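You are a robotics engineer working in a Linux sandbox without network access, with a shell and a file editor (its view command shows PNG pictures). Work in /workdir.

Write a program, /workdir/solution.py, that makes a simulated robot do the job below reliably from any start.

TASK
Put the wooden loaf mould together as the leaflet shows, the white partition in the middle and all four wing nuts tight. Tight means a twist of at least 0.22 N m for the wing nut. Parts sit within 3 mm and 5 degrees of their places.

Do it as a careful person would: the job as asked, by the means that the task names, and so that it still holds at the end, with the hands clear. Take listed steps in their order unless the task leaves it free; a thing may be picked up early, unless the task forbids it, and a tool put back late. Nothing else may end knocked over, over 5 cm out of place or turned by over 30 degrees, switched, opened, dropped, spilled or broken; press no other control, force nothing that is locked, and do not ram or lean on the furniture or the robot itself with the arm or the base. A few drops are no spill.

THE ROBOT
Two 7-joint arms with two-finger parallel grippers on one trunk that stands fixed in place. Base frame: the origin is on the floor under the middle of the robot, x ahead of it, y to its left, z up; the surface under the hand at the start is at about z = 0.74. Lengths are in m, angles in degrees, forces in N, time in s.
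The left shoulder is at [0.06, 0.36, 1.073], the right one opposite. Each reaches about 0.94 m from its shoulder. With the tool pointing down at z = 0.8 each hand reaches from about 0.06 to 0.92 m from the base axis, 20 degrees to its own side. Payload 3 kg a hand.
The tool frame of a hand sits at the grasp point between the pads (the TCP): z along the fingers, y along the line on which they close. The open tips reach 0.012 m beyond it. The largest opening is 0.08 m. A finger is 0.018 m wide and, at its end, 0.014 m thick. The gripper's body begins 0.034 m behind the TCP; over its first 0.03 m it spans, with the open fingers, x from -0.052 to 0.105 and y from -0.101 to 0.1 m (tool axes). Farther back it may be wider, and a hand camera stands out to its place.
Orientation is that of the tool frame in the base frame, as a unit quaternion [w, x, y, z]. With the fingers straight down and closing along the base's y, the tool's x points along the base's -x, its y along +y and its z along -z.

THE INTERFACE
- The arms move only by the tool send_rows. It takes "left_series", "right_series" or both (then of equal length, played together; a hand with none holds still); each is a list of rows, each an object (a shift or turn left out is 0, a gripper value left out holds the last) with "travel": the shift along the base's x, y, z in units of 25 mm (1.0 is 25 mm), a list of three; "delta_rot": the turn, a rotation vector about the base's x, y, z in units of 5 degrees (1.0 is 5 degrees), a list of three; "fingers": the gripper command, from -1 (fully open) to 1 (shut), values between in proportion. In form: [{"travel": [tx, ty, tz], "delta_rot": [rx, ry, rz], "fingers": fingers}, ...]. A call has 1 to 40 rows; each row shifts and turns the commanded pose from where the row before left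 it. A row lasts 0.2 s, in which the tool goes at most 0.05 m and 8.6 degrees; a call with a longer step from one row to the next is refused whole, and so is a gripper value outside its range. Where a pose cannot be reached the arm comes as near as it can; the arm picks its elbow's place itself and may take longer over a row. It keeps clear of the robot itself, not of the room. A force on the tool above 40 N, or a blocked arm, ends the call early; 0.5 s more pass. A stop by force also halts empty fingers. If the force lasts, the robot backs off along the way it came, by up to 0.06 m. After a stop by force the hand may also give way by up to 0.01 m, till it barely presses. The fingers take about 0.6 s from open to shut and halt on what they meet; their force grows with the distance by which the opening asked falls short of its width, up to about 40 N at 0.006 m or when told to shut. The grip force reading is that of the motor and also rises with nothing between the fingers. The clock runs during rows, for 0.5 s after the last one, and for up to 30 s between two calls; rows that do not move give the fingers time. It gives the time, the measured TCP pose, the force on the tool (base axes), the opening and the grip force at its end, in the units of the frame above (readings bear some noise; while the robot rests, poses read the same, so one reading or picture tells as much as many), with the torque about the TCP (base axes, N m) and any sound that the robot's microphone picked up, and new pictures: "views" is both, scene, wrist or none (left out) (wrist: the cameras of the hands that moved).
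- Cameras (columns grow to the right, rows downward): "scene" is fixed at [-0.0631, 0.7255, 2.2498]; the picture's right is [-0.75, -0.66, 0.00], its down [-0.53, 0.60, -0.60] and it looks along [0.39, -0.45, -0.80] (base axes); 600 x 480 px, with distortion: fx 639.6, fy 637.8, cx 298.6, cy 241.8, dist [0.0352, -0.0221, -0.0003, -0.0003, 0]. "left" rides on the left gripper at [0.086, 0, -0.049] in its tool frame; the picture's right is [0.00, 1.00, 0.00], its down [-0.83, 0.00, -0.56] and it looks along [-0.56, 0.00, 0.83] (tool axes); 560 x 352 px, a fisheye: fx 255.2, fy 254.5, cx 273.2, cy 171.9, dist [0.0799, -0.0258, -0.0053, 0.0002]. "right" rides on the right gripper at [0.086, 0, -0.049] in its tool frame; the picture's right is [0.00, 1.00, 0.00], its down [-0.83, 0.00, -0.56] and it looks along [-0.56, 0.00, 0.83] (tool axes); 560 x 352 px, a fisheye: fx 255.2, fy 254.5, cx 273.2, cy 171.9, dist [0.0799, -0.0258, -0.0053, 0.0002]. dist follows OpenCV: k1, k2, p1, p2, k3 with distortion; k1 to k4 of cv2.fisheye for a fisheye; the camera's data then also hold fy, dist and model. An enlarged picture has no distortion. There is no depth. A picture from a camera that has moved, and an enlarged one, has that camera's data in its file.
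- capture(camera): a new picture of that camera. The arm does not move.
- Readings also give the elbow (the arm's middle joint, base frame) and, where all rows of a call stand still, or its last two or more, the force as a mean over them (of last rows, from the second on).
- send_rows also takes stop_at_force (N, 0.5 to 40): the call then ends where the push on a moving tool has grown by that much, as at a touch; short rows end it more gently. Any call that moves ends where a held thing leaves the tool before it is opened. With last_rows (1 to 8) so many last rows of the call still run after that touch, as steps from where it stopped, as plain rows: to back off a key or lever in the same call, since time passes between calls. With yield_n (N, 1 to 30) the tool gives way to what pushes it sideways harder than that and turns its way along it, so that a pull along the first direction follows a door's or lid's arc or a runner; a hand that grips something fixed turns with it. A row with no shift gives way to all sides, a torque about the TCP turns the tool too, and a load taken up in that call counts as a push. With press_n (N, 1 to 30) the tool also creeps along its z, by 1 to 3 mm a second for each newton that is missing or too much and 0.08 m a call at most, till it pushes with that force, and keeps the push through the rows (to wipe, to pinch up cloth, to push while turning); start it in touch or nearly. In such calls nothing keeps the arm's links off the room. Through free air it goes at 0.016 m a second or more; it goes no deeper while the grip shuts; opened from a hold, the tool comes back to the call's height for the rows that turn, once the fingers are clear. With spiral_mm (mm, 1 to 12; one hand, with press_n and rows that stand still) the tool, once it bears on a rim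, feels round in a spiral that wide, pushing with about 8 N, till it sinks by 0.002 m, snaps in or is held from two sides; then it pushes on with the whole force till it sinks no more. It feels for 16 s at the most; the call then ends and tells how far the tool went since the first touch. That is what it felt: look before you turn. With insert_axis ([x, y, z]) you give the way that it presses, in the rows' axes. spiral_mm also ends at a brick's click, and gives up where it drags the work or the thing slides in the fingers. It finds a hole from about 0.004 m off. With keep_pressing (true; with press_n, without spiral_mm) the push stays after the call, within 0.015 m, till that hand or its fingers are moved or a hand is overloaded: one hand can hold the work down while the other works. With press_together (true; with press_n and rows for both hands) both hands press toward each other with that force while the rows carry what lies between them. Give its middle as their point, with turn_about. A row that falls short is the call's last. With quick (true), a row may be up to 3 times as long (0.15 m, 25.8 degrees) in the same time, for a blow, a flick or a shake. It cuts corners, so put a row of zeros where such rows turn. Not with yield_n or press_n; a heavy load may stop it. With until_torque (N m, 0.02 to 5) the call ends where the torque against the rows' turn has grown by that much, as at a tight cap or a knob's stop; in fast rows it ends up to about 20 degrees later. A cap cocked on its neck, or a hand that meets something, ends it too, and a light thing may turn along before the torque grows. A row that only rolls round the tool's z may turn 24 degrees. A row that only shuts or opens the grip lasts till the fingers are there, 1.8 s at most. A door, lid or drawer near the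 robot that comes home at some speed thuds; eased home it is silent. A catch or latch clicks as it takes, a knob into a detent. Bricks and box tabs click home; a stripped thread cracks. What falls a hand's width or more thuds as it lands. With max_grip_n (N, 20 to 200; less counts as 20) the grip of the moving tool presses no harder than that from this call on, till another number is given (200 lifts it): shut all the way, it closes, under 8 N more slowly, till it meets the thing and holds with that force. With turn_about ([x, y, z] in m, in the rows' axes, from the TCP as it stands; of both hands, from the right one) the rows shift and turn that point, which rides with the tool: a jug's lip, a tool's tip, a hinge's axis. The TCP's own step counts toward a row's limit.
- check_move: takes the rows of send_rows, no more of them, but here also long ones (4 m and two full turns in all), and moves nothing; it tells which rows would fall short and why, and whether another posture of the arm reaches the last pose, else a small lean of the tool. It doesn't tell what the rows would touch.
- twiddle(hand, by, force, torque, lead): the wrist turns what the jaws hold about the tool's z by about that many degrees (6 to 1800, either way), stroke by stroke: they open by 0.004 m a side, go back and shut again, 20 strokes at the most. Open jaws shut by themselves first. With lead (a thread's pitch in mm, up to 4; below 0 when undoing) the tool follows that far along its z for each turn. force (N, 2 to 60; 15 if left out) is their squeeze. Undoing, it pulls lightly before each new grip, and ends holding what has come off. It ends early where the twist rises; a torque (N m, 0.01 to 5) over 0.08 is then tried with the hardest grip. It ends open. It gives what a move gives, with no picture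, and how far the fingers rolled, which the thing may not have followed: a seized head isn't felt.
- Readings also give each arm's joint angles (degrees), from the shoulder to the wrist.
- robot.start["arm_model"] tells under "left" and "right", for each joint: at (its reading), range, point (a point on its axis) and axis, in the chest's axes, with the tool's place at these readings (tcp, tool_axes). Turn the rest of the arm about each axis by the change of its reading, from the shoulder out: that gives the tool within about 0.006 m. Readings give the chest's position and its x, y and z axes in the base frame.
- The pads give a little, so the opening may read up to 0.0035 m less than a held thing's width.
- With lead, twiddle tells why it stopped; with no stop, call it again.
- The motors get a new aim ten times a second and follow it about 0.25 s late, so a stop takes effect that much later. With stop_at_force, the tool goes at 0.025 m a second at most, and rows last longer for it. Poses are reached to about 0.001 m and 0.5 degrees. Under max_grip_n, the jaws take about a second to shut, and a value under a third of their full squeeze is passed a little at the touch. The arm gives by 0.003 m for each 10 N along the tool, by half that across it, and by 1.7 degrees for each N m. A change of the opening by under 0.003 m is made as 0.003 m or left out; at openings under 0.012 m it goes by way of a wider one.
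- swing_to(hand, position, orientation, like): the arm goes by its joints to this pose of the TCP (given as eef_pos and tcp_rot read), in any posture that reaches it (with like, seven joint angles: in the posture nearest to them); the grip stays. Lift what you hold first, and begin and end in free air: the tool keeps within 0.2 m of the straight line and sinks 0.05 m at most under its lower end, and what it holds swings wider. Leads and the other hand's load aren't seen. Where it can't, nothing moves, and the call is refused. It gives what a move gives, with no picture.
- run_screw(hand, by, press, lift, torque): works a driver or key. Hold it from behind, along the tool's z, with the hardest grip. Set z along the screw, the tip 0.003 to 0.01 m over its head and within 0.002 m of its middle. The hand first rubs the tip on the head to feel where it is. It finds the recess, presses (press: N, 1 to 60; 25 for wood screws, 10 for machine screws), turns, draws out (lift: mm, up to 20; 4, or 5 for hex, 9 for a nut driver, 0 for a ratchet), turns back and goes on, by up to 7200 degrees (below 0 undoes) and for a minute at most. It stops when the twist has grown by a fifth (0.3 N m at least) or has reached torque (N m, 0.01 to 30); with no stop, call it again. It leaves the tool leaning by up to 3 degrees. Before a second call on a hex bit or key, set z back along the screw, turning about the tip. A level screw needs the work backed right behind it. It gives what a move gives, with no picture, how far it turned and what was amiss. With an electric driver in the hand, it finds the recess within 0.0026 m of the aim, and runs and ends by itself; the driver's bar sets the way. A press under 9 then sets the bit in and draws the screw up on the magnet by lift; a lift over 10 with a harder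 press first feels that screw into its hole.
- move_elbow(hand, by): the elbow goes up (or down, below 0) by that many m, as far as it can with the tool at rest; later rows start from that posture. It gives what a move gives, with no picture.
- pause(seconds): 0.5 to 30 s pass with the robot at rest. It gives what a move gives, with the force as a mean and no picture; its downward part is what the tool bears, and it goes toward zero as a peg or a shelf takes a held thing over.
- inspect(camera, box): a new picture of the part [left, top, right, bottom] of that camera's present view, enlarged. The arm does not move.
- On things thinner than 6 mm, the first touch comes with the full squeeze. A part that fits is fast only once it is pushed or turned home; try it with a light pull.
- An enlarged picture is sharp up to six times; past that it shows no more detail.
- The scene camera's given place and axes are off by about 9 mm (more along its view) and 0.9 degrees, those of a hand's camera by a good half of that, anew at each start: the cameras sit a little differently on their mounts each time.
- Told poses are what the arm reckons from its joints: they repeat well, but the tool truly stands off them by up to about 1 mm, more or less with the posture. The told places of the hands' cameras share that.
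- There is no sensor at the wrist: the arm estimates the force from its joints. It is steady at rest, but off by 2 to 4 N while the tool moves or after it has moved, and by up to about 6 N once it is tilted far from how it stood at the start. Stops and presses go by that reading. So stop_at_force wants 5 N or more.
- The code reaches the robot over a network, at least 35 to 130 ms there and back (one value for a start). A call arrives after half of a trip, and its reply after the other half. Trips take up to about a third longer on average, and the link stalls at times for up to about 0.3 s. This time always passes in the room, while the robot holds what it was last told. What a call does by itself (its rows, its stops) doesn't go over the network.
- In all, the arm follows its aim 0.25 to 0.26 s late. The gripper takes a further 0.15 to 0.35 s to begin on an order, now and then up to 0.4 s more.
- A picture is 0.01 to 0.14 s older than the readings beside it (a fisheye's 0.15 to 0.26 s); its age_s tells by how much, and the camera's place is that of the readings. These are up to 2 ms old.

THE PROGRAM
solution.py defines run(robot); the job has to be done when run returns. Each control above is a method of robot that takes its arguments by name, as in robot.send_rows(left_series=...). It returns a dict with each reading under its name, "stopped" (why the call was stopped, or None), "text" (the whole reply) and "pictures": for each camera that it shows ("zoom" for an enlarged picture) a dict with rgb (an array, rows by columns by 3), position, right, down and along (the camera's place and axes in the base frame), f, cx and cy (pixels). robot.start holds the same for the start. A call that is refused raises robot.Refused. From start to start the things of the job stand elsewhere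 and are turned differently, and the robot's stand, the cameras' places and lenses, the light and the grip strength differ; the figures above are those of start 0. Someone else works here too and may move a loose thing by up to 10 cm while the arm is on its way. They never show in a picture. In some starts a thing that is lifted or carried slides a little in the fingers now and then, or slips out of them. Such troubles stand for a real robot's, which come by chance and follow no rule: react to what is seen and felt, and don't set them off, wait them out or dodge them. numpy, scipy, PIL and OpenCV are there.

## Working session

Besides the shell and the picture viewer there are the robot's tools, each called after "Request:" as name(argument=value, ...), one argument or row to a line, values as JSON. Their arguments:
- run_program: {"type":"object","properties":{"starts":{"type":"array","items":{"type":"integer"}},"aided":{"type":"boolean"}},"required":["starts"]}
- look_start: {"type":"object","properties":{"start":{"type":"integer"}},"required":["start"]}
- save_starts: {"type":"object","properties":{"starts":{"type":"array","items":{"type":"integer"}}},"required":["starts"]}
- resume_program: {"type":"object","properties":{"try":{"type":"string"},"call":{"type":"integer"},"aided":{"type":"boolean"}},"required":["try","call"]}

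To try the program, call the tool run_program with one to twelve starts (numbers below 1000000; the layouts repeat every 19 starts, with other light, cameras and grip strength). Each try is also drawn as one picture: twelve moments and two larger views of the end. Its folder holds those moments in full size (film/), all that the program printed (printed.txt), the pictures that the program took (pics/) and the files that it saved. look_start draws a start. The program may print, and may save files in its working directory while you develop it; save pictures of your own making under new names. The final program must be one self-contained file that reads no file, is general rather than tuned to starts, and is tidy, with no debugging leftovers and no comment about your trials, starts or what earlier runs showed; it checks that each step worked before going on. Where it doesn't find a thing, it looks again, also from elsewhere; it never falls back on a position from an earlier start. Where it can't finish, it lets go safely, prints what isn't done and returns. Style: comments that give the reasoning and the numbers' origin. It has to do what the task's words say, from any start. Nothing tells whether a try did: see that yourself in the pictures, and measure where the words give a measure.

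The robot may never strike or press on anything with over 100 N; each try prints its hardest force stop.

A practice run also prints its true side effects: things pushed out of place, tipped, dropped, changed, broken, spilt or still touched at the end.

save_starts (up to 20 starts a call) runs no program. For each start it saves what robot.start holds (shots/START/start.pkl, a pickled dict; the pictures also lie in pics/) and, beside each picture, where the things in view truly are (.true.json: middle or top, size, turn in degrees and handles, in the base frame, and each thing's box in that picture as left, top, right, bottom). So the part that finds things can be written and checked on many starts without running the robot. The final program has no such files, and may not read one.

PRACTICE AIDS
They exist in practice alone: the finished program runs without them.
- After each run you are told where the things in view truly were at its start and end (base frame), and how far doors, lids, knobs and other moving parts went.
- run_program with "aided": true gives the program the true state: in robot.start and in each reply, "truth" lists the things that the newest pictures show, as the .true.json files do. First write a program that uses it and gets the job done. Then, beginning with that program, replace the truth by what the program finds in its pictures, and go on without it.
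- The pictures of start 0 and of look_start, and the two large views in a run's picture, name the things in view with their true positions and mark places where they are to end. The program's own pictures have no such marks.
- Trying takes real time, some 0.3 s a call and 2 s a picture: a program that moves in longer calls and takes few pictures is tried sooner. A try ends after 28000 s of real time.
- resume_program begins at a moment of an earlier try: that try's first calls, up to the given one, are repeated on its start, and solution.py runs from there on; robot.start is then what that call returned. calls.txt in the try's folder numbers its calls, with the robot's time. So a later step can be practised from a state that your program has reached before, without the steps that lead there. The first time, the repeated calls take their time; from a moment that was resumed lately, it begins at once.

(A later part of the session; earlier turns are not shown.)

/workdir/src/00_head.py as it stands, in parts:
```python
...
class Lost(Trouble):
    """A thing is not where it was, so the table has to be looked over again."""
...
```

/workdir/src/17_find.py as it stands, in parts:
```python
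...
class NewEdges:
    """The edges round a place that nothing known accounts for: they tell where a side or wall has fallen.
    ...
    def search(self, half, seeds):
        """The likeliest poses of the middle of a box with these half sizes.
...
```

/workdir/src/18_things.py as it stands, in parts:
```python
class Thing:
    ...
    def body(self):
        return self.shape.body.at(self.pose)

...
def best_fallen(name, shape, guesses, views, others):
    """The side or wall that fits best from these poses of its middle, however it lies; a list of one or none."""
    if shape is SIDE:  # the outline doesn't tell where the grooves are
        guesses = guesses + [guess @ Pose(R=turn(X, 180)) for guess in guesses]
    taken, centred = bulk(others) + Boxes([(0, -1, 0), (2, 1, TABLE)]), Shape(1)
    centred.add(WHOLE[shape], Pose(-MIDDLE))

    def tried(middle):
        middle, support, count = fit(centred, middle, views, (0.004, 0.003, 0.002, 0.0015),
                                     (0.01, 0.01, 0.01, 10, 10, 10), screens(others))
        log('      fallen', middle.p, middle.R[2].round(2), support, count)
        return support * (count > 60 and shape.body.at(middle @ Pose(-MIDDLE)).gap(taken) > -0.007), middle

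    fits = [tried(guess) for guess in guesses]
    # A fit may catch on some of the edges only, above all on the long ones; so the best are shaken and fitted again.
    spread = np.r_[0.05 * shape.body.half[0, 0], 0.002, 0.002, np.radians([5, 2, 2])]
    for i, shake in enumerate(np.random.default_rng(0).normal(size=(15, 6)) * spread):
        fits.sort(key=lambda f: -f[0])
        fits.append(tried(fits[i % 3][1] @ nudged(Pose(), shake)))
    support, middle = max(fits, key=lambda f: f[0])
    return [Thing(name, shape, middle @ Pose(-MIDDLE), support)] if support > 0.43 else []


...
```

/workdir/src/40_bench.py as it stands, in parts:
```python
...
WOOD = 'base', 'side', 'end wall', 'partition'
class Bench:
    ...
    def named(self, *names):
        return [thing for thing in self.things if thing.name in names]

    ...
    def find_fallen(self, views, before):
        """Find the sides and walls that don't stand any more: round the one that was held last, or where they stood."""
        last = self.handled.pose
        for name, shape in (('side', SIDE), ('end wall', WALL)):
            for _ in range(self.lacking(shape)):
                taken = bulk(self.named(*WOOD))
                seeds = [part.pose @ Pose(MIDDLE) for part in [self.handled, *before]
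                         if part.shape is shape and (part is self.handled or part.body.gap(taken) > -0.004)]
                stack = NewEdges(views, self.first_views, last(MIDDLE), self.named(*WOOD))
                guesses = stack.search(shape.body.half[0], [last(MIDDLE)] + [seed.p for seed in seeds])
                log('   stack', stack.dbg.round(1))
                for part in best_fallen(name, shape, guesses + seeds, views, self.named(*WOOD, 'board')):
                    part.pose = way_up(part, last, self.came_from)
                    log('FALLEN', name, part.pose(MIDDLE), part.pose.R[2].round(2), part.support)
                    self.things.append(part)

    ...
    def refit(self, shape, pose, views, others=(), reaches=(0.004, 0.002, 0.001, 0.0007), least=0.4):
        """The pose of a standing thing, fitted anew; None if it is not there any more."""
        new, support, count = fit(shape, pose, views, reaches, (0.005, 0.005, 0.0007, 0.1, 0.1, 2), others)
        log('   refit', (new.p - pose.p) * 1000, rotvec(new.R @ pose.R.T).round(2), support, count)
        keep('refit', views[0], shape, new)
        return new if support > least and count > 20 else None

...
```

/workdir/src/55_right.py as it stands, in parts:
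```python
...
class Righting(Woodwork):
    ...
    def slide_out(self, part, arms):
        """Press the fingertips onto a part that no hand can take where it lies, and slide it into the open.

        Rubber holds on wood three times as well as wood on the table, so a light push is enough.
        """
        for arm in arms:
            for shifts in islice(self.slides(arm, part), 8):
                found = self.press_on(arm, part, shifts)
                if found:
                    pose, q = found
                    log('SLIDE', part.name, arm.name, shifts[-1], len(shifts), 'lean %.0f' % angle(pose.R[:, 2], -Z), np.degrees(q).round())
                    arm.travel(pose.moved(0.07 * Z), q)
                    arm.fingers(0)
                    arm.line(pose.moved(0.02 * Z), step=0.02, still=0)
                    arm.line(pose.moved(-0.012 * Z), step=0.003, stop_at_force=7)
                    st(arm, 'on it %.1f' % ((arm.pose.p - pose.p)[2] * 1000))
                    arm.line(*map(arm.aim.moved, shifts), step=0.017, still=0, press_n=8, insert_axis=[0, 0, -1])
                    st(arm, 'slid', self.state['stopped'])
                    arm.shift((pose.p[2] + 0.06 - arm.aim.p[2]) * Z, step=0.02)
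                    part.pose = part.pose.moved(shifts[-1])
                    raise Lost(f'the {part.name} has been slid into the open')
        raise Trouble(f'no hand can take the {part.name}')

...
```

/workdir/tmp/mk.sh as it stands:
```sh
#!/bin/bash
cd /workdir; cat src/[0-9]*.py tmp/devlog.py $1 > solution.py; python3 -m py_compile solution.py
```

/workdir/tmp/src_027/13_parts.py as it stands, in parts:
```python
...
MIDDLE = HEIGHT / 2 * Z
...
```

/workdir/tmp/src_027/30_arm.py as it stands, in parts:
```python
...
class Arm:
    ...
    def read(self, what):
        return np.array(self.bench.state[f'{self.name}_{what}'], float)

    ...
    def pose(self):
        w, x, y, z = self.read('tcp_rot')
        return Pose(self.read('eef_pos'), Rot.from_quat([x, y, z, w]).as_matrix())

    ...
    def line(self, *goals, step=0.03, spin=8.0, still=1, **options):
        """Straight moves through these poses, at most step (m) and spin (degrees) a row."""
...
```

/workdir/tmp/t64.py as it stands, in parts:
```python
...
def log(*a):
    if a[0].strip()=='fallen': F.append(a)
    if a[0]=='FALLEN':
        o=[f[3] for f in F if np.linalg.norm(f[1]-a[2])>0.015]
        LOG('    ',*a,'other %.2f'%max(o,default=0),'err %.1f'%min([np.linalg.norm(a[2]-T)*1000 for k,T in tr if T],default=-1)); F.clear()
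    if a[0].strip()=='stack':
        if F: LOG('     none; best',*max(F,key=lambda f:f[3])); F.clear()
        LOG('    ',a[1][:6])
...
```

```bash
cd /workdir; python3 - <<'E'
import re
def sub(f,a,b):
    s=open(f).read(); assert s.count(a)==1,(f,a,s.count(a)); open(f,'w').write(s.replace(a,b))
sub('src/18_things.py',"support)] if support > 0.43 else []","support)] if support > 0.5 else []")
sub('src/40_bench.py',"return new if support > least and count > 20 else None","return new if support > least and count > 10 else None")
sub('src/55_right.py',"""                    arm.line(*map(arm.aim.moved, shifts)""","""                    if abs(arm.pose.p[2] - pose.p[2]) > 0.005:  # else something other than the part would be dragged
                        raise Lost(f'the {part.name} was not felt where it seemed to lie')
                    arm.line(*map(arm.aim.moved, shifts)""")
sub('src/40_bench.py',"""                stack = NewEdges(views, self.first_views, last(MIDDLE), self.named(*WOOD))
                guesses = stack.search(shape.body.half[0], [last(MIDDLE)] + [seed.p for seed in seeds])
                log('   stack', stack.dbg.round(1))
""","""                edges = NewEdges(views, self.first_views, last(MIDDLE), self.named(*WOOD))
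                guesses = edges.search(shape.body.half[0], [last(MIDDLE)] + [seed.p for seed in seeds])
                log('   search', edges.dbg.round(1))
""")
E
cat tmp/t64.py; cat tmp/cases.py; cat tmp/resume.py
```

```text
exec(open('/workdir/tmp/rp.py').read()); exec(open('/workdir/tmp/cases.py').read())
import os
_init=EdgeStack.__init__
def init(S,V,E,m):
    f=f'/workdir/tmp/stack_{run}_{n}.pkl'
    if os.path.exists(f): S.places,S.edges=pickle.load(open(f,'rb')); S.edges=np.float32(S.edges)
    else: _init(S,V,E,m); pickle.dump((np.float32(S.places),np.float16(S.edges)),open(f,'wb'))
EdgeStack.__init__=init
def log(*a):
    if a[0].strip()=='fallen': F.append(a)
    if a[0]=='FALLEN':
        o=[f[3] for f in F if np.linalg.norm(f[1]-a[2])>0.015]
        LOG('    ',*a,'other %.2f'%max(o,default=0),'err %.1f'%min([np.linalg.norm(a[2]-T)*1000 for k,T in tr if T],default=-1)); F.clear()
    if a[0].strip()=='stack':
        if F: LOG('     none; best',*max(F,key=lambda f:f[3])); F.clear()
        LOG('    ',a[1][:6])
sel=CASES[int(sys.argv[1])::2] if len(sys.argv)<3 else [c for c in CASES if c[0] in sys.argv[2:]][int(sys.argv[1])::2]
for run,n,tr in sel:
    j=offline(f'/workdir/runs/{run}/pre{n}.pkl'); parked(j); V=views_of(run,n); F=[]; t0=time.time(); j.first_views=views_of(run,1)
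    j.things=[t for t in j.things if t.seat or np.linalg.norm(t.pose.p-j.handled.pose.p)>1e-6]
    LOG(run,n)
    try: Bench.find_parts(j,V)
    except Lost as e: LOG('    ',e)
    if F: LOG('     none; best',*max(F,key=lambda f:f[3]))
    LOG('     %.0fs'%(time.time()-t0),[t.name for t in j.things if t.name in WOOD+('unseen','board')].__len__(),len(j.named('unseen')),len(j.named('board')))
CASES=[('022_start0',3,[('side',(0.745,0.021,0.763))]),
 ('022_start2',2,[('side',None)]),
 ('022_start5',2,[('side',(0.685,0.262,0.827)),('wall',(0.7,0.391,0.779))]),
 ('022_start8',2,[('side',(0.506,0.295,0.761)),('wall',(0.537,0.425,0.779))]),
 ('022_start10',2,[('side',(0.721,-0.237,0.757)),('wall',(0.623,-0.4,0.763)),('wall',(0.608,-0.443,0.779))]),
 ('022_start12',2,[('side',(0.766,0.305,0.758))]),
 ('025_start2',2,[('side',(0.632,0.203,0.822)),('wall',(0.608,0.307,0.779))]),
 ('025_start12',2,[('side',(0.795,0.18,0.762))]),
 ('025_start8',2,[('side',(0.504,0.325,0.812)),('wall',(0.538,0.425,0.779))]),
 ('025_start10',2,[('side',(0.722,-0.157,0.776))]),
]
CASES+=[('028_start1',2,[('wall',(0.722,0.186,0.837))]),('028_start3',3,[('wall',(0.724,0.036,0.838))]),('028_start7',3,[('wall',(0.71,-0.059,0.802))]),
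 ('028_start7',2,[('wall',(0.583,0.03,0.828))]),('028_start9',2,[('wall',(0.579,-0.114,0.795))]),('028_start11',2,[('wall',(0.62,0.122,0.762))]),
 ('028_start9',4,[('wall',(0.6217,-0.1467,0.8572))]),('028_start15',4,[('wall',(0.5678,0.0949,0.8561))])]
class Shim:
    def __init__(self,robot,start): self.__dict__['r']=robot; self.__dict__['start']=start
    def __getattr__(self,n): return getattr(self.r,n)
def restore(cls,robot,path):
    d=pickle.load(open(path,'rb')); kinds=[BASE,SIDE,WALL]+BOARDS+[NUT,LUMP]
    now=robot.start
    j=cls(Shim(robot,d['start'])); j.state=now; j.points,j.surveys,j.drawn=d['points'],d['surveys'],d['drawn']
    for a,(fix,parked) in zip(j.arms,d['arms']): a.fix,a.parked,a.aim=fix,parked,a.pose
    for name,k,p,R,seat,nut in d['things']:
        t=Nut(p) if name=='nut' else Thing(name,None,None)
        t.shape,t.pose=kinds[k] if isinstance(k,int) else Shape(1,[k[0][0]-k[1][0],k[0][0]+k[1][0]]),Pose(p,R)
        t.seat=None if seat is None else Pose() if seat==0 else SEATS[name][seat-1]
        if nut: t.support,t.wound,t.tight=nut
        j.things.append(t)
    if d.get('handled'):
        n,p,R,j.came_from=d['handled']; j.handled=Thing(n,SIDE if n=='side' else WALL,Pose(p,R))
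    return j
```

```bash
cd /workdir; cat tmp/e0.py; tmp/mk.sh tmp/e0.py
```

```text
(no output)
```

Request:
run_program(
  starts=[100,101,102,103,104,105],
)

```text
start 100: the program ran to its end; ended at 1663 s after 932 calls; force stops 0; side effects: none; picture: runs/029_start100/film.png
truly, at the start (base frame, m): studded base board middle [0.699, 0.058, 0.786], turned -86.0 degrees; grooved side middle [0.726, 0.422, 0.779], turned 177.0 degrees; end wall middle [0.7, 0.386, 0.779], turned -93.0 degrees; grooved side middle [0.671, -0.163, 0.779], turned -4.0 degrees; end wall middle [0.706, -0.242, 0.779], turned -94.0 degrees; loaf partition middle [0.702, -0.312, 0.779], turned -94.0 degrees; wing nut middle [0.541, 0.396, 0.752], turned 176.0 degrees; wing nut middle [0.736, 0.473, 0.746], turned -98.0 degrees; wing nut middle [0.507, -0.138, 0.747], turned -78.0 degrees; wing nut middle [0.617, -0.254, 0.752], turned 151.0 degrees; right mould parts board middle [0.666, -0.234, 0.749], turned -94.0 degrees; left mould parts board middle [0.659, 0.359, 0.749], turned -93.0 degrees
truly, at the end (base frame, m): studded base board middle [0.698, 0.058, 0.786], turned -86.0 degrees; grooved side middle [0.751, 0.06, 0.79], turned 94.0 degrees; end wall middle [0.691, 0.153, 0.79], turned 94.0 degrees; grooved side middle [0.646, 0.053, 0.79], turned -86.0 degrees; end wall middle [0.706, -0.039, 0.79], turned 93.0 degrees; loaf partition middle [0.698, 0.056, 0.79], turned 94.0 degrees; wing nut middle [0.639, 0.172, 0.833], turned -104.0 degrees; wing nut middle [0.743, 0.179, 0.833], turned -49.0 degrees; wing nut middle [0.654, -0.064, 0.833], turned -55.0 degrees; wing nut middle [0.758, -0.057, 0.833], turned 89.0 degrees

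start 101: the program ran to its end; ended at 2061 s after 1155 calls; force stops 1, the hardest at 40 N; side effects: none; picture: runs/029_start101/film.png
truly, at the start (base frame, m): studded base board middle [0.673, -0.068, 0.786], turned -141.0 degrees; grooved side middle [0.605, 0.179, 0.779], turned -169.0 degrees; end wall middle [0.678, 0.26, 0.779], turned -83.0 degrees; grooved side middle [0.663, -0.298, 0.779], turned 0.0 degrees; end wall middle [0.703, -0.375, 0.779], turned -90.0 degrees; loaf partition middle [0.702, -0.445, 0.779], turned -90.0 degrees; wing nut middle [0.478, 0.217, 0.748], turned -81.0 degrees; wing nut middle [0.475, 0.262, 0.748], turned -8.0 degrees; wing nut middle [0.512, -0.39, 0.752], turned 50.0 degrees; wing nut middle [0.7, -0.485, 0.75], turned 46.0 degrees; left mould parts board middle [0.642, 0.226, 0.749], turned -83.0 degrees; right mould parts board middle [0.663, -0.37, 0.749], turned -90.0 degrees
truly, at the end (base frame, m): studded base board middle [0.632, -0.065, 0.786], turned -142.0 degrees; grooved side middle [0.599, -0.024, 0.79], turned -142.0 degrees; end wall middle [0.706, -0.005, 0.79], turned -142.0 degrees; grooved side middle [0.663, -0.106, 0.79], turned 38.0 degrees; end wall middle [0.555, -0.124, 0.79], turned 38.0 degrees; loaf partition middle [0.631, -0.065, 0.79], turned -142.0 degrees; wing nut middle [0.757, -0.034, 0.833], turned 20.0 degrees; wing nut middle [0.693, 0.048, 0.833], turned -101.0 degrees; wing nut middle [0.507, -0.096, 0.833], turned -61.0 degrees; wing nut middle [0.571, -0.178, 0.833], turned 108.0 degrees

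start 102: the program ran to its end; ended at 1599 s after 854 calls; force stops 0; side effects: none; picture: runs/029_start102/film.png
truly, at the start (base frame, m): studded base board middle [0.683, 0.004, 0.786], turned -33.0 degrees; grooved side middle [0.688, 0.236, 0.779], turned -169.0 degrees; end wall middle [0.686, 0.311, 0.779], turned -91.0 degrees; grooved side middle [0.653, -0.222, 0.779], turned -4.0 degrees; end wall middle [0.688, -0.301, 0.779], turned -94.0 degrees; loaf partition middle [0.684, -0.371, 0.779], turned -94.0 degrees; wing nut middle [0.504, 0.26, 0.752], turned -173.0 degrees; wing nut middle [0.633, 0.367, 0.752], turned 97.0 degrees; wing nut middle [0.512, -0.28, 0.752], turned -157.0 degrees; wing nut middle [0.587, -0.388, 0.752], turned -92.0 degrees; left mould parts board middle [0.646, 0.281, 0.749], turned -91.0 degrees; right mould parts board middle [0.649, -0.294, 0.749], turned -94.0 degrees
truly, at the end (base frame, m): studded base board middle [0.644, -0.014, 0.786], turned -35.0 degrees; grooved side middle [0.672, 0.029, 0.79], turned 145.0 degrees; end wall middle [0.565, 0.042, 0.79], turned 145.0 degrees; grooved side middle [0.613, -0.057, 0.79], turned -35.0 degrees; end wall middle [0.72, -0.07, 0.79], turned 145.0 degrees; loaf partition middle [0.642, -0.014, 0.79], turned 145.0 degrees; wing nut middle [0.517, 0.01, 0.833], turned -37.0 degrees; wing nut middle [0.576, 0.096, 0.833], turned -40.0 degrees; wing nut middle [0.77, -0.039, 0.833], turned -56.0 degrees; wing nut middle [0.711, -0.124, 0.833], turned 41.0 degrees

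start 103: the program ran to its end; ended at 1302 s after 719 calls; force stops 0; side effects: lm end1 on the floor; picture: runs/029_start103/film.png
truly, at the start (base frame, m): studded base board middle [0.571, 0.087, 0.786], turned 80.0 degrees; grooved side middle [0.495, 0.32, 0.779], turned -2.0 degrees; end wall middle [0.538, 0.421, 0.779], turned -92.0 degrees; grooved side middle [0.51, -0.166, 0.779], turned -8.0 degrees; end wall middle [0.539, -0.248, 0.779], turned -98.0 degrees; loaf partition middle [0.529, -0.317, 0.779], turned -98.0 degrees; wing nut middle [0.421, 0.24, 0.746], turned 104.0 degrees; wing nut middle [0.428, 0.516, 0.746], turned 52.0 degrees; wing nut middle [0.633, -0.244, 0.752], turned 161.0 degrees; wing nut middle [0.428, -0.321, 0.752], turned -38.0 degrees; left mould parts board middle [0.497, 0.392, 0.749], turned -92.0 degrees; right mould parts board middle [0.5, -0.238, 0.749], turned -98.0 degrees; loaf mould leaflet middle [0.832, 0.192, 0.873], turned -76.0 degrees
truly, at the end (base frame, m): studded base board middle [0.56, 0.089, 0.786], turned 80.0 degrees; grooved side middle [0.61, 0.081, 0.79], turned 80.0 degrees; end wall middle [0.576, 0.185, 0.79], turned -100.0 degrees; grooved side middle [0.508, 0.1, 0.79], turned -100.0 degrees; loaf partition middle [0.529, -0.317, 0.779], turned -98.0 degrees; wing nut middle [0.42, 0.241, 0.746], turned 104.0 degrees; wing nut middle [0.428, 0.516, 0.746], turned 52.0 degrees; wing nut middle [0.633, -0.244, 0.752], turned 161.0 degrees; wing nut middle [0.428, -0.321, 0.752], turned -38.0 degrees; left mould parts board middle [0.497, 0.392, 0.749], turned -92.0 degrees

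start 104: the program ran to its end; ended at 1700 s after 909 calls; force stops 0; side effects: none; picture: runs/029_start104/film.png
truly, at the start (base frame, m): studded base board middle [0.629, -0.076, 0.786], turned -103.0 degrees; grooved side middle [0.579, 0.179, 0.779], turned 6.0 degrees; end wall middle [0.609, 0.285, 0.779], turned -84.0 degrees; grooved side middle [0.533, -0.304, 0.779], turned -3.0 degrees; end wall middle [0.569, -0.383, 0.779], turned -93.0 degrees; loaf partition middle [0.566, -0.453, 0.779], turned -93.0 degrees; wing nut middle [0.417, 0.124, 0.747], turned -72.0 degrees; wing nut middle [0.446, 0.326, 0.752], turned -97.0 degrees; wing nut middle [0.389, -0.371, 0.752], turned 40.0 degrees; wing nut middle [0.448, -0.471, 0.752], turned -89.0 degrees; left mould parts board middle [0.572, 0.251, 0.749], turned -84.0 degrees; right mould parts board middle [0.53, -0.376, 0.749], turned -93.0 degrees; loaf mould leaflet middle [0.877, -0.098, 0.873], turned -84.0 degrees
truly, at the end (base frame, m): studded base board middle [0.59, -0.069, 0.786], turned -103.0 degrees; grooved side middle [0.539, -0.058, 0.79], turned -103.0 degrees; end wall middle [0.612, 0.024, 0.79], turned -103.0 degrees; grooved side middle [0.64, -0.081, 0.79], turned 77.0 degrees; end wall middle [0.569, -0.163, 0.79], turned -103.0 degrees; loaf partition middle [0.589, -0.07, 0.79], turned 77.0 degrees; wing nut middle [0.566, 0.058, 0.833], turned -20.0 degrees; wing nut middle [0.667, 0.034, 0.833], turned -116.0 degrees; wing nut middle [0.513, -0.172, 0.833], turned -94.0 degrees; wing nut middle [0.614, -0.196, 0.833], turned 159.0 degrees; right mould parts board middle [0.53, -0.376, 0.749], turned -93.0 degrees

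start 105: the program ran to its end; ended at 1586 s after 829 calls; force stops 1, the hardest at 40 N; side effects: none; picture: runs/029_start105/film.png
truly, at the start (base frame, m): studded base board middle [0.622, -0.049, 0.786], turned 89.0 degrees; grooved side middle [0.463, 0.139, 0.779], turned -113.0 degrees; end wall middle [0.615, 0.29, 0.779], turned -90.0 degrees; grooved side middle [0.602, -0.286, 0.779], turned -13.0 degrees; end wall middle [0.624, -0.37, 0.779], turned -103.0 degrees; loaf partition middle [0.609, -0.438, 0.779], turned -103.0 degrees; wing nut middle [0.707, 0.279, 0.752], turned 21.0 degrees; wing nut middle [0.703, 0.329, 0.752], turned 153.0 degrees; wing nut middle [0.455, -0.161, 0.746], turned -19.0 degrees; wing nut middle [0.533, -0.377, 0.752], turned 30.0 degrees; left mould parts board middle [0.574, 0.26, 0.749], turned -90.0 degrees; right mould parts board middle [0.586, -0.356, 0.749], turned -103.0 degrees; loaf mould leaflet middle [0.925, -0.145, 0.873], turned -90.0 degrees
truly, at the end (base frame, m): studded base board middle [0.621, -0.05, 0.786], turned 88.0 degrees; grooved side middle [0.568, -0.049, 0.79], turned -92.0 degrees; end wall middle [0.623, 0.046, 0.79], turned -92.0 degrees; grooved side middle [0.673, -0.052, 0.79], turned 88.0 degrees; end wall middle [0.618, -0.146, 0.79], turned 88.0 degrees; loaf partition middle [0.621, -0.051, 0.79], turned 88.0 degrees; wing nut middle [0.677, 0.067, 0.833], turned 159.0 degrees; wing nut middle [0.573, 0.07, 0.833], turned -73.0 degrees; wing nut middle [0.565, -0.166, 0.833], turned 122.0 degrees; wing nut middle [0.669, -0.169, 0.833], turned 168.0 degrees
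```

```bash
cd /workdir; for s in 100 101 102 103 104 105; do echo "== $s"; grep -E "EXC|TIGHT|FALLEN|STAND|SLIDE|PRINT the mould|not done|GUARD" runs/029_start$s/log.txt | cut -c1-200; done
```

```text
== 100
TIGHT 6.265 746.8
TIGHT 6.251 1017
TIGHT 6.211 1324
TIGHT 6.251 1655
PRINT the mould is put together
== 101
TIGHT 6.247 723.1
TIGHT 6.254 1202
TIGHT 6.231 1729
TIGHT 6.248 2051
PRINT the mould is put together
== 102
TIGHT 6.212 700.5
TIGHT 6.229 993.7
TIGHT 6.49 1295
TIGHT 6.263 1588
PRINT the mould is put together
== 103
EXC carry_on > put_next > put_wall > travel > line > send > call: the end wall slipped out of the fingers
FALLEN end wall [ 0.541 ,-0.1948, 0.7562] [ 0.07,-0.98,-0.17] 0.6797
STAND end wall right lean 22 [-0.    ,-0.0137, 0.033 ] 0.08 [   8.,  28.,   8., 112.,   4.,  61.,-137.] 0
EXC carry_on > stand_up > put_aside > travel > line > send > call: the end wall slipped out of the fingers
FALLEN end wall [ 0.4643,-0.1842, 0.749 ] [-0.01,-1.  , 0.07] 0.7002
SLIDE end wall right [-0.024, 0.   , 0.   ] 3 lean 0 [ 12., 10., 11.,149., -5., 22.,-93.]
EXC carry_on > stand_up > slide_out: the end wall has been slid into the open
FALLEN end wall [ 0.4423,-0.1836, 0.7496] [-0.01,-1.  , 0.05] 0.6846
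STAND end wall left lean 36 [-0.03 ,-0.014, 0.033] 0.073 [31.,62.,19.,59.,11.,83.,45.] 0
STAND end wall left lean 42 [-0.015,-0.   , 0.056] 0.024 [-46.,-55.,116.,124., 15., 21., 73.] 0
EXC carry_on > stand_up > put_aside > travel > line > send > call: the end wall slipped out of the fingers
FALLEN end wall [ 0.326 ,-0.2308, 0.7496] [-0.09, 1.  , 0.01] 0.6767
STAND end wall left lean 31 [-0.   , 0.014, 0.033] 0.08 [  39.,  51.,  23.,  80.,   8.,  70.,-128.] 0
EXC carry_on > stand_up > put_aside > travel > line > send > call: the end wall slipped out of the fingers
EXC carry_on > survey > find_parts > find_parts: not all the wooden parts were found
EXC carry_on > survey > find_parts > find_parts: not all the wooden parts were found
EXC carry_on > survey > find_parts > find_parts: not all the wooden parts were found
EXC carry_on > survey > find_parts > find_parts: not all the wooden parts were found
PRINT not done: 2 wooden parts not in place, 4 nuts not tight
== 104
TIGHT 6.224 777.7
TIGHT 6.229 1100
TIGHT 6.238 1421
TIGHT 6.233 1693
PRINT the mould is put together
== 105
TIGHT 6.234 683.1
TIGHT 6.205 956.5
TIGHT 6.232 1283
TIGHT 6.259 1576
PRINT the mould is put together
```

```bash
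cd /workdir; grep -vE "^\s+\[k|fallen|in place|refit|^found|^spots|groove|search" runs/029_start103/log.txt | sed -n 1,140p | cut -c1-190
```

```text
   travel t 3.8 [0.33,0.52,1.08] top 1.08 off 0.6 0.2 elbow 0.01 sunk 0.00 q7 1
   travel t 8.3 [ 0.33,-0.52, 1.08] top 1.10 off 0.9 0.3 elbow 0.04 sunk 0.01 q7 6
fix left [ 0.002 ,-0.0029,-0.0087, 0.0038, 0.002 ,-0.0025] 1161
   travel t 49.3 [0.33,0.52,1.08] top 1.11 off 0.2 0.2 elbow 0.01 sunk 0.00 q7 2
fix right [ 0.0017,-0.0004,-0.0049, 0.007 , 0.0005,-0.    ] 867
mould [0.5705,0.0865,0.7396] 0.5671
side left [0.   ,0.   ,0.053] 0.04 1.042
   travel t 115.5 [ 0.33,-0.52, 1.08] top 1.11 off 0.5 0.2 elbow 0.01 sunk 0.00 q7 2
   travel t 120.8 [0.4943,0.3185,0.889 ] top 1.08 off 0.4 0.3 elbow 0.11 sunk 0.02 q7 24
   shut t=128.6 [0.4939,0.3195,0.799 ] F [0.4,1. ,1.5] T [-0.1 , 0.28, 0.12] op 0.0242 q7 -137 
   hold [-0.2604,-0.1199,-0.1355] [-0.08,-0.8 , 0.15] 0.8701 37 op 0.0242 1
   travel t 137.3 [0.7044,0.1133,0.9057] top 1.01 off 0.3 0.3 elbow 0.09 sunk 0.01 q7 -17
   hold [-0.4656,-0.0959, 0.0615] [-0.07,-0.4 , 0.22] 0.7127 38 op 0.0242 1
   push 1.4 t=144.6 [0.6216,0.0778,0.8099] F [ 0.8,-0.2,-1.8] T [0.04,0.19,0.15] op 0.0242 q7 -91 stopped in row 18 (l
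want 0.008531 0 [-0.0148, 0.0026, 0.    ]
   travel t 151.9 [0.6223,0.0772,0.8986] top 0.90 off 0.4 0.3 elbow 0.09 sunk 0.01 q7 -18
   shut t=160.9 [0.6227,0.0753,0.8088] F [-0.4,-0.2, 0.9] T [0.09,0.24,0.27] op 0.0242 q7 -91 
side right [0.   ,0.   ,0.053] 0.04 1.405
   travel t 173.1 [0.33,0.52,1.08] top 1.08 off 0.8 0.2 elbow 0.18 sunk 0.06 q7 25
   elbow 0.03 q7 4 174.6 (np.float64(0.00045825756949555775), np.float64(0.2120516819976583))
   travel t 180.1 [ 0.5099,-0.1675, 0.8892] top 1.08 off 0.6 0.1 elbow 0.06 sunk 0.00 q7 -13
   shut t=187.9 [ 0.5105,-0.1664, 0.7996] F [-0.4, 0.2, 0.6] T [-0.03, 0.09,-0.01] op 0.0242 q7 -173 
   hold [-0.0298,-0.0491,-0.2004] [-0.03,-0.53,-0.06] 0.8451 35 op 0.0242 1
   travel t 197 [0.4239,0.0611,0.9038] top 0.92 off 0.4 0.2 elbow 0.11 sunk 0.01 q7 -22
   hold [-0.0267,-0.065 , 0.1641] [-0.05,-0.05,-0.03] 0.7843 36 op 0.0242 1
   push 2.1 t=204.4 [0.5093,0.098 ,0.8109] F [ 1. , 0. ,-3.2] T [ 0.  , 0.2 ,-0.05] op 0.0242 q7 -54 stopped in row 18 (r
want 0 0 [0.,0.,0.]
end wall left [0.   ,0.   ,0.053] 0.026 0.634
   travel t 217 [ 0.33,-0.52, 1.08] top 1.08 off 0.5 0.2 elbow 0.19 sunk 0.07 q7 26
   elbow 0.03 q7 4 218.6 (np.float64(0.00033166247903550347), np.float64(0.24101288539022048))
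   travel t 222 [0.5382,0.418 ,0.888 ] top 1.08 off 0.8 0.3 elbow 0.01 sunk 0.00 q7 -2
   shut t=230.6 [0.5379,0.4207,0.7985] F [0.2,0.4,1.2] T [-0.04, 0.19, 0.13] op 0.0097 q7 -15 
   hold [-1.2783,-0.0701, 1.2039] [ 0.01,-0.05, 0.  ] 0.6907 54 op 0.0097 1
   travel t 237.8 [0.5719,0.1576,0.8994] top 0.92 off 0.6 0.1 elbow 0.01 sunk 0.00 q7 -3
   hold [-0.5427, 0.0301, 0.0944] [ 0.03,-0.48, 0.  ] 0.671 54 op 0.0097 1
   push -0.1 t=250.3 [0.5758,0.1848,0.8093] F [-1. ,-3.3, 2.3] T [-0.14, 0.12, 0.24] op 0.0097 q7 6 stopped in row 13 (l
end wall right [0.   ,0.   ,0.053] 0.026 0.9521
   travel t 258.3 [0.33,0.52,1.08] top 1.08 off 1.4 0.6 elbow 0.05 sunk 0.01 q7 7
   travel t 263.9 [ 0.5393,-0.2488, 0.8889] top 1.08 off 0.1 0.2 elbow 0.11 sunk 0.02 q7 22
   detour 2 3
      leg [ 0.5667,-0.2573, 0.9925] [-1., 1., 1., 0., 1.,-0.,-1.] 266
      leg [ 0.5649,-0.2582, 0.9751] [ 2., 0.,-2., 0., 0.,-0.,-0.] 268
      leg [ 0.5391,-0.2486, 0.8886] [-1., 0., 1., 0.,-0.,-0., 0.] 269.9
   shut t=278.8 [ 0.5387,-0.2489, 0.7988] F [ 0.7,-0.8, 0. ] T [ 0.21,-0.03,-0.09] op 0.0097 q7 -155 
   hold [-2.2374,-0.1187,-4.4414] [-0.14,-0.28, 0.07] 0.4389 48 op 0.009 13
EXC carry_on > put_next > put_wall > travel > line > send > call: the end wall slipped out of the fingers
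TROUBLE 1 t 287
PRINT the end wall slipped out of the fingers; looking again
   travel t 292.1 [ 0.33,-0.52, 1.08] top 1.08 off 0.4 0.2 elbow 0.01 sunk 0.00 q7 1
   travel t 331.9 [0.33,0.52,1.08] top 1.11 off 0.8 0.2 elbow 0.04 sunk 0.01 q7 5
mould [0.5593,0.0886,0.7405] 0.5783
FALLEN end wall [ 0.541 ,-0.1948, 0.7562] [ 0.07,-0.98,-0.17] 0.6797
STAND end wall right lean 22 [-0.    ,-0.0137, 0.033 ] 0.08 [   8.,  28.,   8., 112.,   4.,  61.,-137.] 0
   travel t 401 [ 0.5749,-0.1947, 0.8532] top 1.09 off 0.5 0.2 elbow 0.02 sunk -0.00 q7 -4
   shut t=408.9 [ 0.5405,-0.1916, 0.7701] F [-0.2,-0.1, 0.2] T [ 0.07,-0.03,-0.04] op 0.0651 q7 -141 
   hold [-1.0648,-0.0251,-1.9926] [ 0.21,-0.61, 0.01] 0.4133 63 op 0.0651 13
   aside [ 0.475 ,-0.1933, 0.791 ] lean 67 [  6., 46., 10., 93., 10.,106., 14.]
EXC carry_on > stand_up > put_aside > travel > line > send > call: the end wall slipped out of the fingers
TROUBLE 2 t 416
PRINT the end wall slipped out of the fingers; looking again
   travel t 423 [ 0.33,-0.52, 1.08] top 1.08 off 0.1 0.2 elbow 0.10 sunk 0.02 q7 14
   travel t 464.7 [0.33,0.52,1.08] top 1.12 off 0.7 0.1 elbow 0.01 sunk 0.00 q7 2
mould [0.5598,0.0886,0.7404] 0.5842
FALLEN end wall [ 0.4643,-0.1842, 0.749 ] [-0.01,-1.  , 0.07] 0.7002
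SLIDE end wall right [-0.024, 0.   , 0.   ] 3 lean 0 [ 12., 10., 11.,149., -5., 22.,-93.]
   travel t 536.4 [ 0.4642,-0.1838, 0.8364] top 1.09 off 0.6 0.3 elbow 0.00 sunk -0.00 q7 1
   on it 2.4 t=541.6 [ 0.4646,-0.1838, 0.7688] F [-0.6,-0.7, 0.4] T [ 0.06,-0.05,-0.03] op 0.0000 q7 -85 
   slid t=542.8 [ 0.4422,-0.1835, 0.7688] F [ 4.6,-1.4, 6.8] T [0.1 ,0.27,0.08] op 0.0000 q7 -83 
EXC carry_on > stand_up > slide_out: the end wall has been slid into the open
TROUBLE 3 t 544
PRINT the end wall has been slid into the open; looking again
   travel t 551.9 [ 0.33,-0.52, 1.08] top 1.08 off 1.1 0.2 elbow 0.01 sunk -0.00 q7 -1
   travel t 591.4 [0.33,0.52,1.08] top 1.11 off 0.7 0.3 elbow 0.01 sunk 0.00 q7 2
mould [0.5596,0.0886,0.7404] 0.5837
FALLEN end wall [ 0.4423,-0.1836, 0.7496] [-0.01,-1.  , 0.05] 0.6846
STAND end wall left lean 36 [-0.03 ,-0.014, 0.033] 0.073 [31.,62.,19.,59.,11.,83.,45.] 0
   travel t 662 [ 0.33,-0.52, 1.08] top 1.11 off 0.6 0.2 elbow 0.02 sunk 0.00 q7 2
   travel t 670.1 [ 0.5234,-0.1701, 0.8371] top 1.11 off 0.9 0.3 elbow 0.02 sunk 0.01 q7 4
   shut t=678.4 [ 0.4714,-0.1801, 0.7641] F [1.5,1.7,1. ] T [-0.35,-0.36, 0.19] op 0.0651 q7 49 
   hold [-0.172 , 0.1212, 0.226 ] [-0.1 , 0.48,-0.03] 0.7386 53 op 0.0651 1
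   aside [ 0.4115,-0.1844, 0.791 ] lean 54 [  34.,  29.,  22., 118., 111.,  24.,-145.]
   travel t 689.7 [ 0.4115,-0.1702, 0.871 ] top 0.89 off 1.0 0.4 elbow 0.20 sunk 0.11 q7 104
   elbow 0.12 q7 162 691.7 (np.float64(5.833202611919428e-05), np.float64(0.1451466689286764))
   hold [-0.4997, 0.0057, 0.9083] [-0.09, 0.14,-0.03] 0.7905 53 op 0.0651 1
   stood 0.1 t=696.4 [ 0.4117,-0.1703, 0.8212] F [ 0.4, 0.7,-0.4] T [-0.39,-0.25, 0.1 ] op 0.0651 q7 -4 
STAND end wall left lean 42 [-0.015,-0.   , 0.056] 0.024 [-46.,-55.,116.,124., 15., 21., 73.] 0
   travel t 706.8 [ 0.3283,-0.1844, 0.8729] top 1.18 off 0.5 0.3 elbow 0.03 sunk -0.02 q7 10
   shut t=715.7 [ 0.3927,-0.1843, 0.8065] F [ 0.7,-0.3,-0.9] T [0.25,0.19,0.33] op 0.0097 q7 81 
   hold [ 0.286 ,-0.1408, 1.4548] [-0.08,-0.63,-0.05] 0.8758 32 op 0.0097 1
   aside [ 0.4115,-0.1844, 0.779 ] lean 48 [32.,60.,23.,64.,15.,91.,46.]
EXC carry_on > stand_up > put_aside > travel > line > send > call: the end wall slipped out of the fingers
TROUBLE 4 t 722
PRINT the end wall slipped out of the fingers; looking again
   travel t 731.9 [0.33,0.52,1.08] top 1.20 off 1.0 0.1 elbow 0.36 sunk 0.20 q7 45
   detour 4 5
      leg [0.4391,0.6558,1.0054] [-0.,-2.,-0., 0., 2.,-1.,-1.] 733.9
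      leg [0.4406,0.8992,1.2046] [ 3.,-1.,-3.,-0., 1.,-0.,-1.] 735.7
      leg [0.441 ,0.7608,1.1446] [-3.,-1., 3., 0., 0.,-1.,-0.] 737.3
      leg [0.3814,0.644 ,1.1346] [ 1., 0.,-1., 0.,-0.,-0., 0.] 739.1
      leg [0.3293,0.5197,1.0797] [-0.,-0., 0., 0., 0., 0.,-0.] 740.7
   travel t 780.5 [0.33,0.52,1.08] top 1.11 off 0.6 0.3 elbow 0.04 sunk 0.01 q7 5
mould [0.5592,0.0887,0.7403] 0.585
FALLEN end wall [ 0.326 ,-0.2308, 0.7496] [-0.09, 1.  , 0.01] 0.6767
STAND end wall left lean 31 [-0.   , 0.014, 0.033] 0.08 [  39.,  51.,  23.,  80.,   8.,  70.,-128.] 0
   travel t 848.5 [ 0.33,-0.52, 1.08] top 1.11 off 0.6 0.2 elbow 0.01 sunk 0.00 q7 2
   travel t 858.7 [ 0.3704,-0.2328, 0.841 ] top 1.10 off 0.8 0.1 elbow 0.09 sunk -0.00 q7 -14
   shut t=866.6 [ 0.3242,-0.2316, 0.7637] F [1.3,2.1,0.8] T [-0.58,-0.25, 0.39] op 0.0647 q7 -145 
   hold [-0.9737,-0.0289, 0.8174] [-0.12,-0.1 , 0.11] 0.495 30 op 0.0647 13
   aside [ 0.3805,-0.1797, 0.791 ] lean 54 [ 71., 56.,  2., 70.,-39., 96.,-36.]
EXC carry_on > stand_up > put_aside > travel > line > send > call: the end wall slipped out of the fingers
TROUBLE 5 t 873
PRINT the end wall slipped out of the fingers; looking again
   travel t 884.8 [0.33,0.52,1.08] top 1.09 off 0.5 0.3 elbow 0.18 sunk 0.06 q7 25
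   elbow 0.02 q7 3 886.3 (np.float64(0.0005385164807134323), np.float64(0.2597274060348635))
   travel t 926.9 [0.33,0.52,1.08] top 1.12 off 0.8 0.4 elbow 0.01 sunk 0.00 q7 2
mould [0.5594,0.0888,0.7405] 0.5827
EXC carry_on > survey > find_parts > find_parts: not all the wooden parts were found
TROUBLE 6 t 963
PRINT not all the wooden parts were found; looking again
   travel t 991.2 [ 0.33,-0.52, 1.08] top 1.12 off 0.6 0.2 elbow 0.01 sunk 0.00 q7 2
   travel t 1031 [0.33,0.52,1.08] top 1.11 off 0.5 0.3 elbow 0.01 sunk 0.00 q7 2
mould [0.5596,0.0887,0.7406] 0.5871
EXC carry_on > survey > find_parts > find_parts: not all the wooden parts were found
TROUBLE 7 t 1065
PRINT not all the wooden parts were found; looking again
   travel t 1093 [ 0.33,-0.52, 1.08] top 1.11 off 0.7 0.1 elbow 0.02 sunk 0.00 q7 2
   travel t 1134 [0.33,0.52,1.08] top 1.11 off 0.7 0.1 elbow 0.01 sunk 0.00 q7 2
mould [0.5592,0.0888,0.7403] 0.5869
EXC carry_on > survey > find_parts > find_parts: not all the wooden parts were found
TROUBLE 8 t 1170
PRINT not all the wooden parts were found; looking again
   travel t 1196 [ 0.33,-0.52, 1.08] top 1.11 off 0.4 0.2 elbow 0.01 sunk 0.00 q7 2
   travel t 1238 [0.33,0.52,1.08] top 1.12 off 0.4 0.2 elbow 0.02 sunk 0.00 q7 2
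mould [0.5595,0.0887,0.7404] 0.5867
EXC carry_on > survey > find_parts > find_parts: not all the wooden parts were found
TROUBLE 9 t 1274
PRINT not all the wooden parts were found; looking again
   travel t 1302 [ 0.33,-0.52, 1.08] top 1.12 off 0.5 0.2 elbow 0.01 sunk 0.00 q7 2
```

View /workdir/runs/029_start103/film.png

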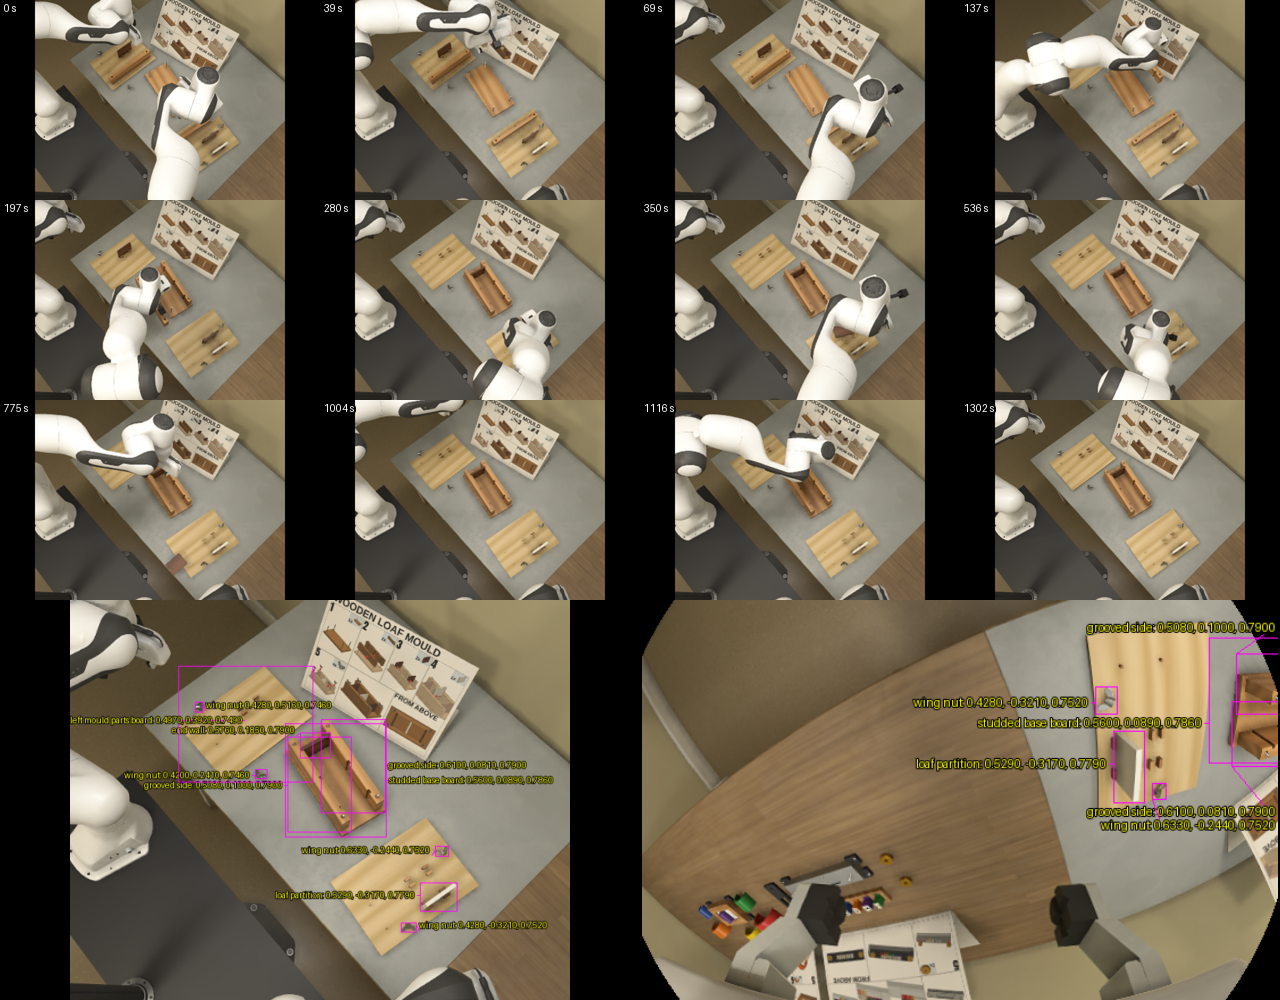

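```bash
cd /workdir; grep -A1 -E "^   hold" runs/029_start103/log.txt | grep -v '^--' | paste - - | cut -c1-140; cat tmp/m.py; grep -n "" runs/029_start103/calls.txt | awk -F: '$1>150 && $1<175' | cut -c1-220
```

```text
   hold [-0.2604,-0.1199,-0.1355] [-0.08,-0.8 , 0.15] 0.8701 37 op 0.0242 1	   [k002]
   hold [-0.4656,-0.0959, 0.0615] [-0.07,-0.4 , 0.22] 0.7127 38 op 0.0242 1	   [k003]
   hold [-0.0298,-0.0491,-0.2004] [-0.03,-0.53,-0.06] 0.8451 35 op 0.0242 1	   [k008]
   hold [-0.0267,-0.065 , 0.1641] [-0.05,-0.05,-0.03] 0.7843 36 op 0.0242 1	   [k009]
   hold [-1.2783,-0.0701, 1.2039] [ 0.01,-0.05, 0.  ] 0.6907 54 op 0.0097 1	   [k012]
   hold [-0.5427, 0.0301, 0.0944] [ 0.03,-0.48, 0.  ] 0.671 54 op 0.0097 1	   [k013]
   hold [-2.2374,-0.1187,-4.4414] [-0.14,-0.28, 0.07] 0.4389 48 op 0.009 13	   [k020]
   hold [-1.0648,-0.0251,-1.9926] [ 0.21,-0.61, 0.01] 0.4133 63 op 0.0651 13	   [k022]
   hold [-0.172 , 0.1212, 0.226 ] [-0.1 , 0.48,-0.03] 0.7386 53 op 0.0651 1	   [k024]
   hold [-0.4997, 0.0057, 0.9083] [-0.09, 0.14,-0.03] 0.7905 53 op 0.0651 1	   [k025]
   hold [ 0.286 ,-0.1408, 1.4548] [-0.08,-0.63,-0.05] 0.8758 32 op 0.0097 1	   [k027]
   hold [-0.9737,-0.0289, 0.8174] [-0.12,-0.1 , 0.11] 0.495 30 op 0.0647 13	   [k029]
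import sys,glob
from PIL import Image
d=sys.argv[1]; cols=int(sys.argv[2]); size=int(sys.argv[3]); fs=[]
for k in sys.argv[4:]: fs+=sorted(glob.glob(f'/workdir/runs/{d}/k{k}*.jpg')) if k[0].isdigit() and '/' not in k else sorted(glob.glob(f'/workdir/runs/{d}/k*{k}.jpg')) if '/' not in k else sorted(glob.glob('/workdir/runs/'+k))
ims=[Image.open(f).convert('RGB') for f in fs]; ims=[i.resize((size,int(size*i.height/i.width)),Image.LANCZOS) for i in ims]
h=max(i.height for i in ims); W=Image.new('RGB',(size*cols,h*((len(ims)+cols-1)//cols)))
for k,i in enumerate(ims): W.paste(i,((k%cols)*size,(k//cols)*h))
W.save('/workdir/tmp/a.png'); print([f.split('/')[-1] for f in fs])
151:151 271.6 s send_rows
152:152 272.7 s pause
153:153 272.8 s capture
154:154 274.2 s send_rows
155:155 275.4 s send_rows
156:156 277.6 s send_rows
157:157 278.8 s send_rows
158:158 280.4 s send_rows
159:159 281.5 s pause
160:160 281.6 s capture
161:161 287.0 s send_rows
162:162 292.1 s send_rows
163:163 293.7 s send_rows
164:164 295.4 s swing_to
165:165 296.5 s pause
166:166 297.6 s pause
167:167 297.7 s capture
168:168 300.4 s swing_to
169:169 301.4 s pause
170:170 302.5 s pause
171:171 302.6 s capture
172:172 305.2 s swing_to
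173:173 306.3 s pause
174:174 307.4 s pause
```

```bash
cd /workdir; python3 tmp/m.py 029_start103 2 640 012 020 022 024 027 029
```

```text
['k012_hold.jpg', 'k020_hold.jpg', 'k022_hold.jpg', 'k024_hold.jpg', 'k027_hold.jpg', 'k029_hold.jpg']
```

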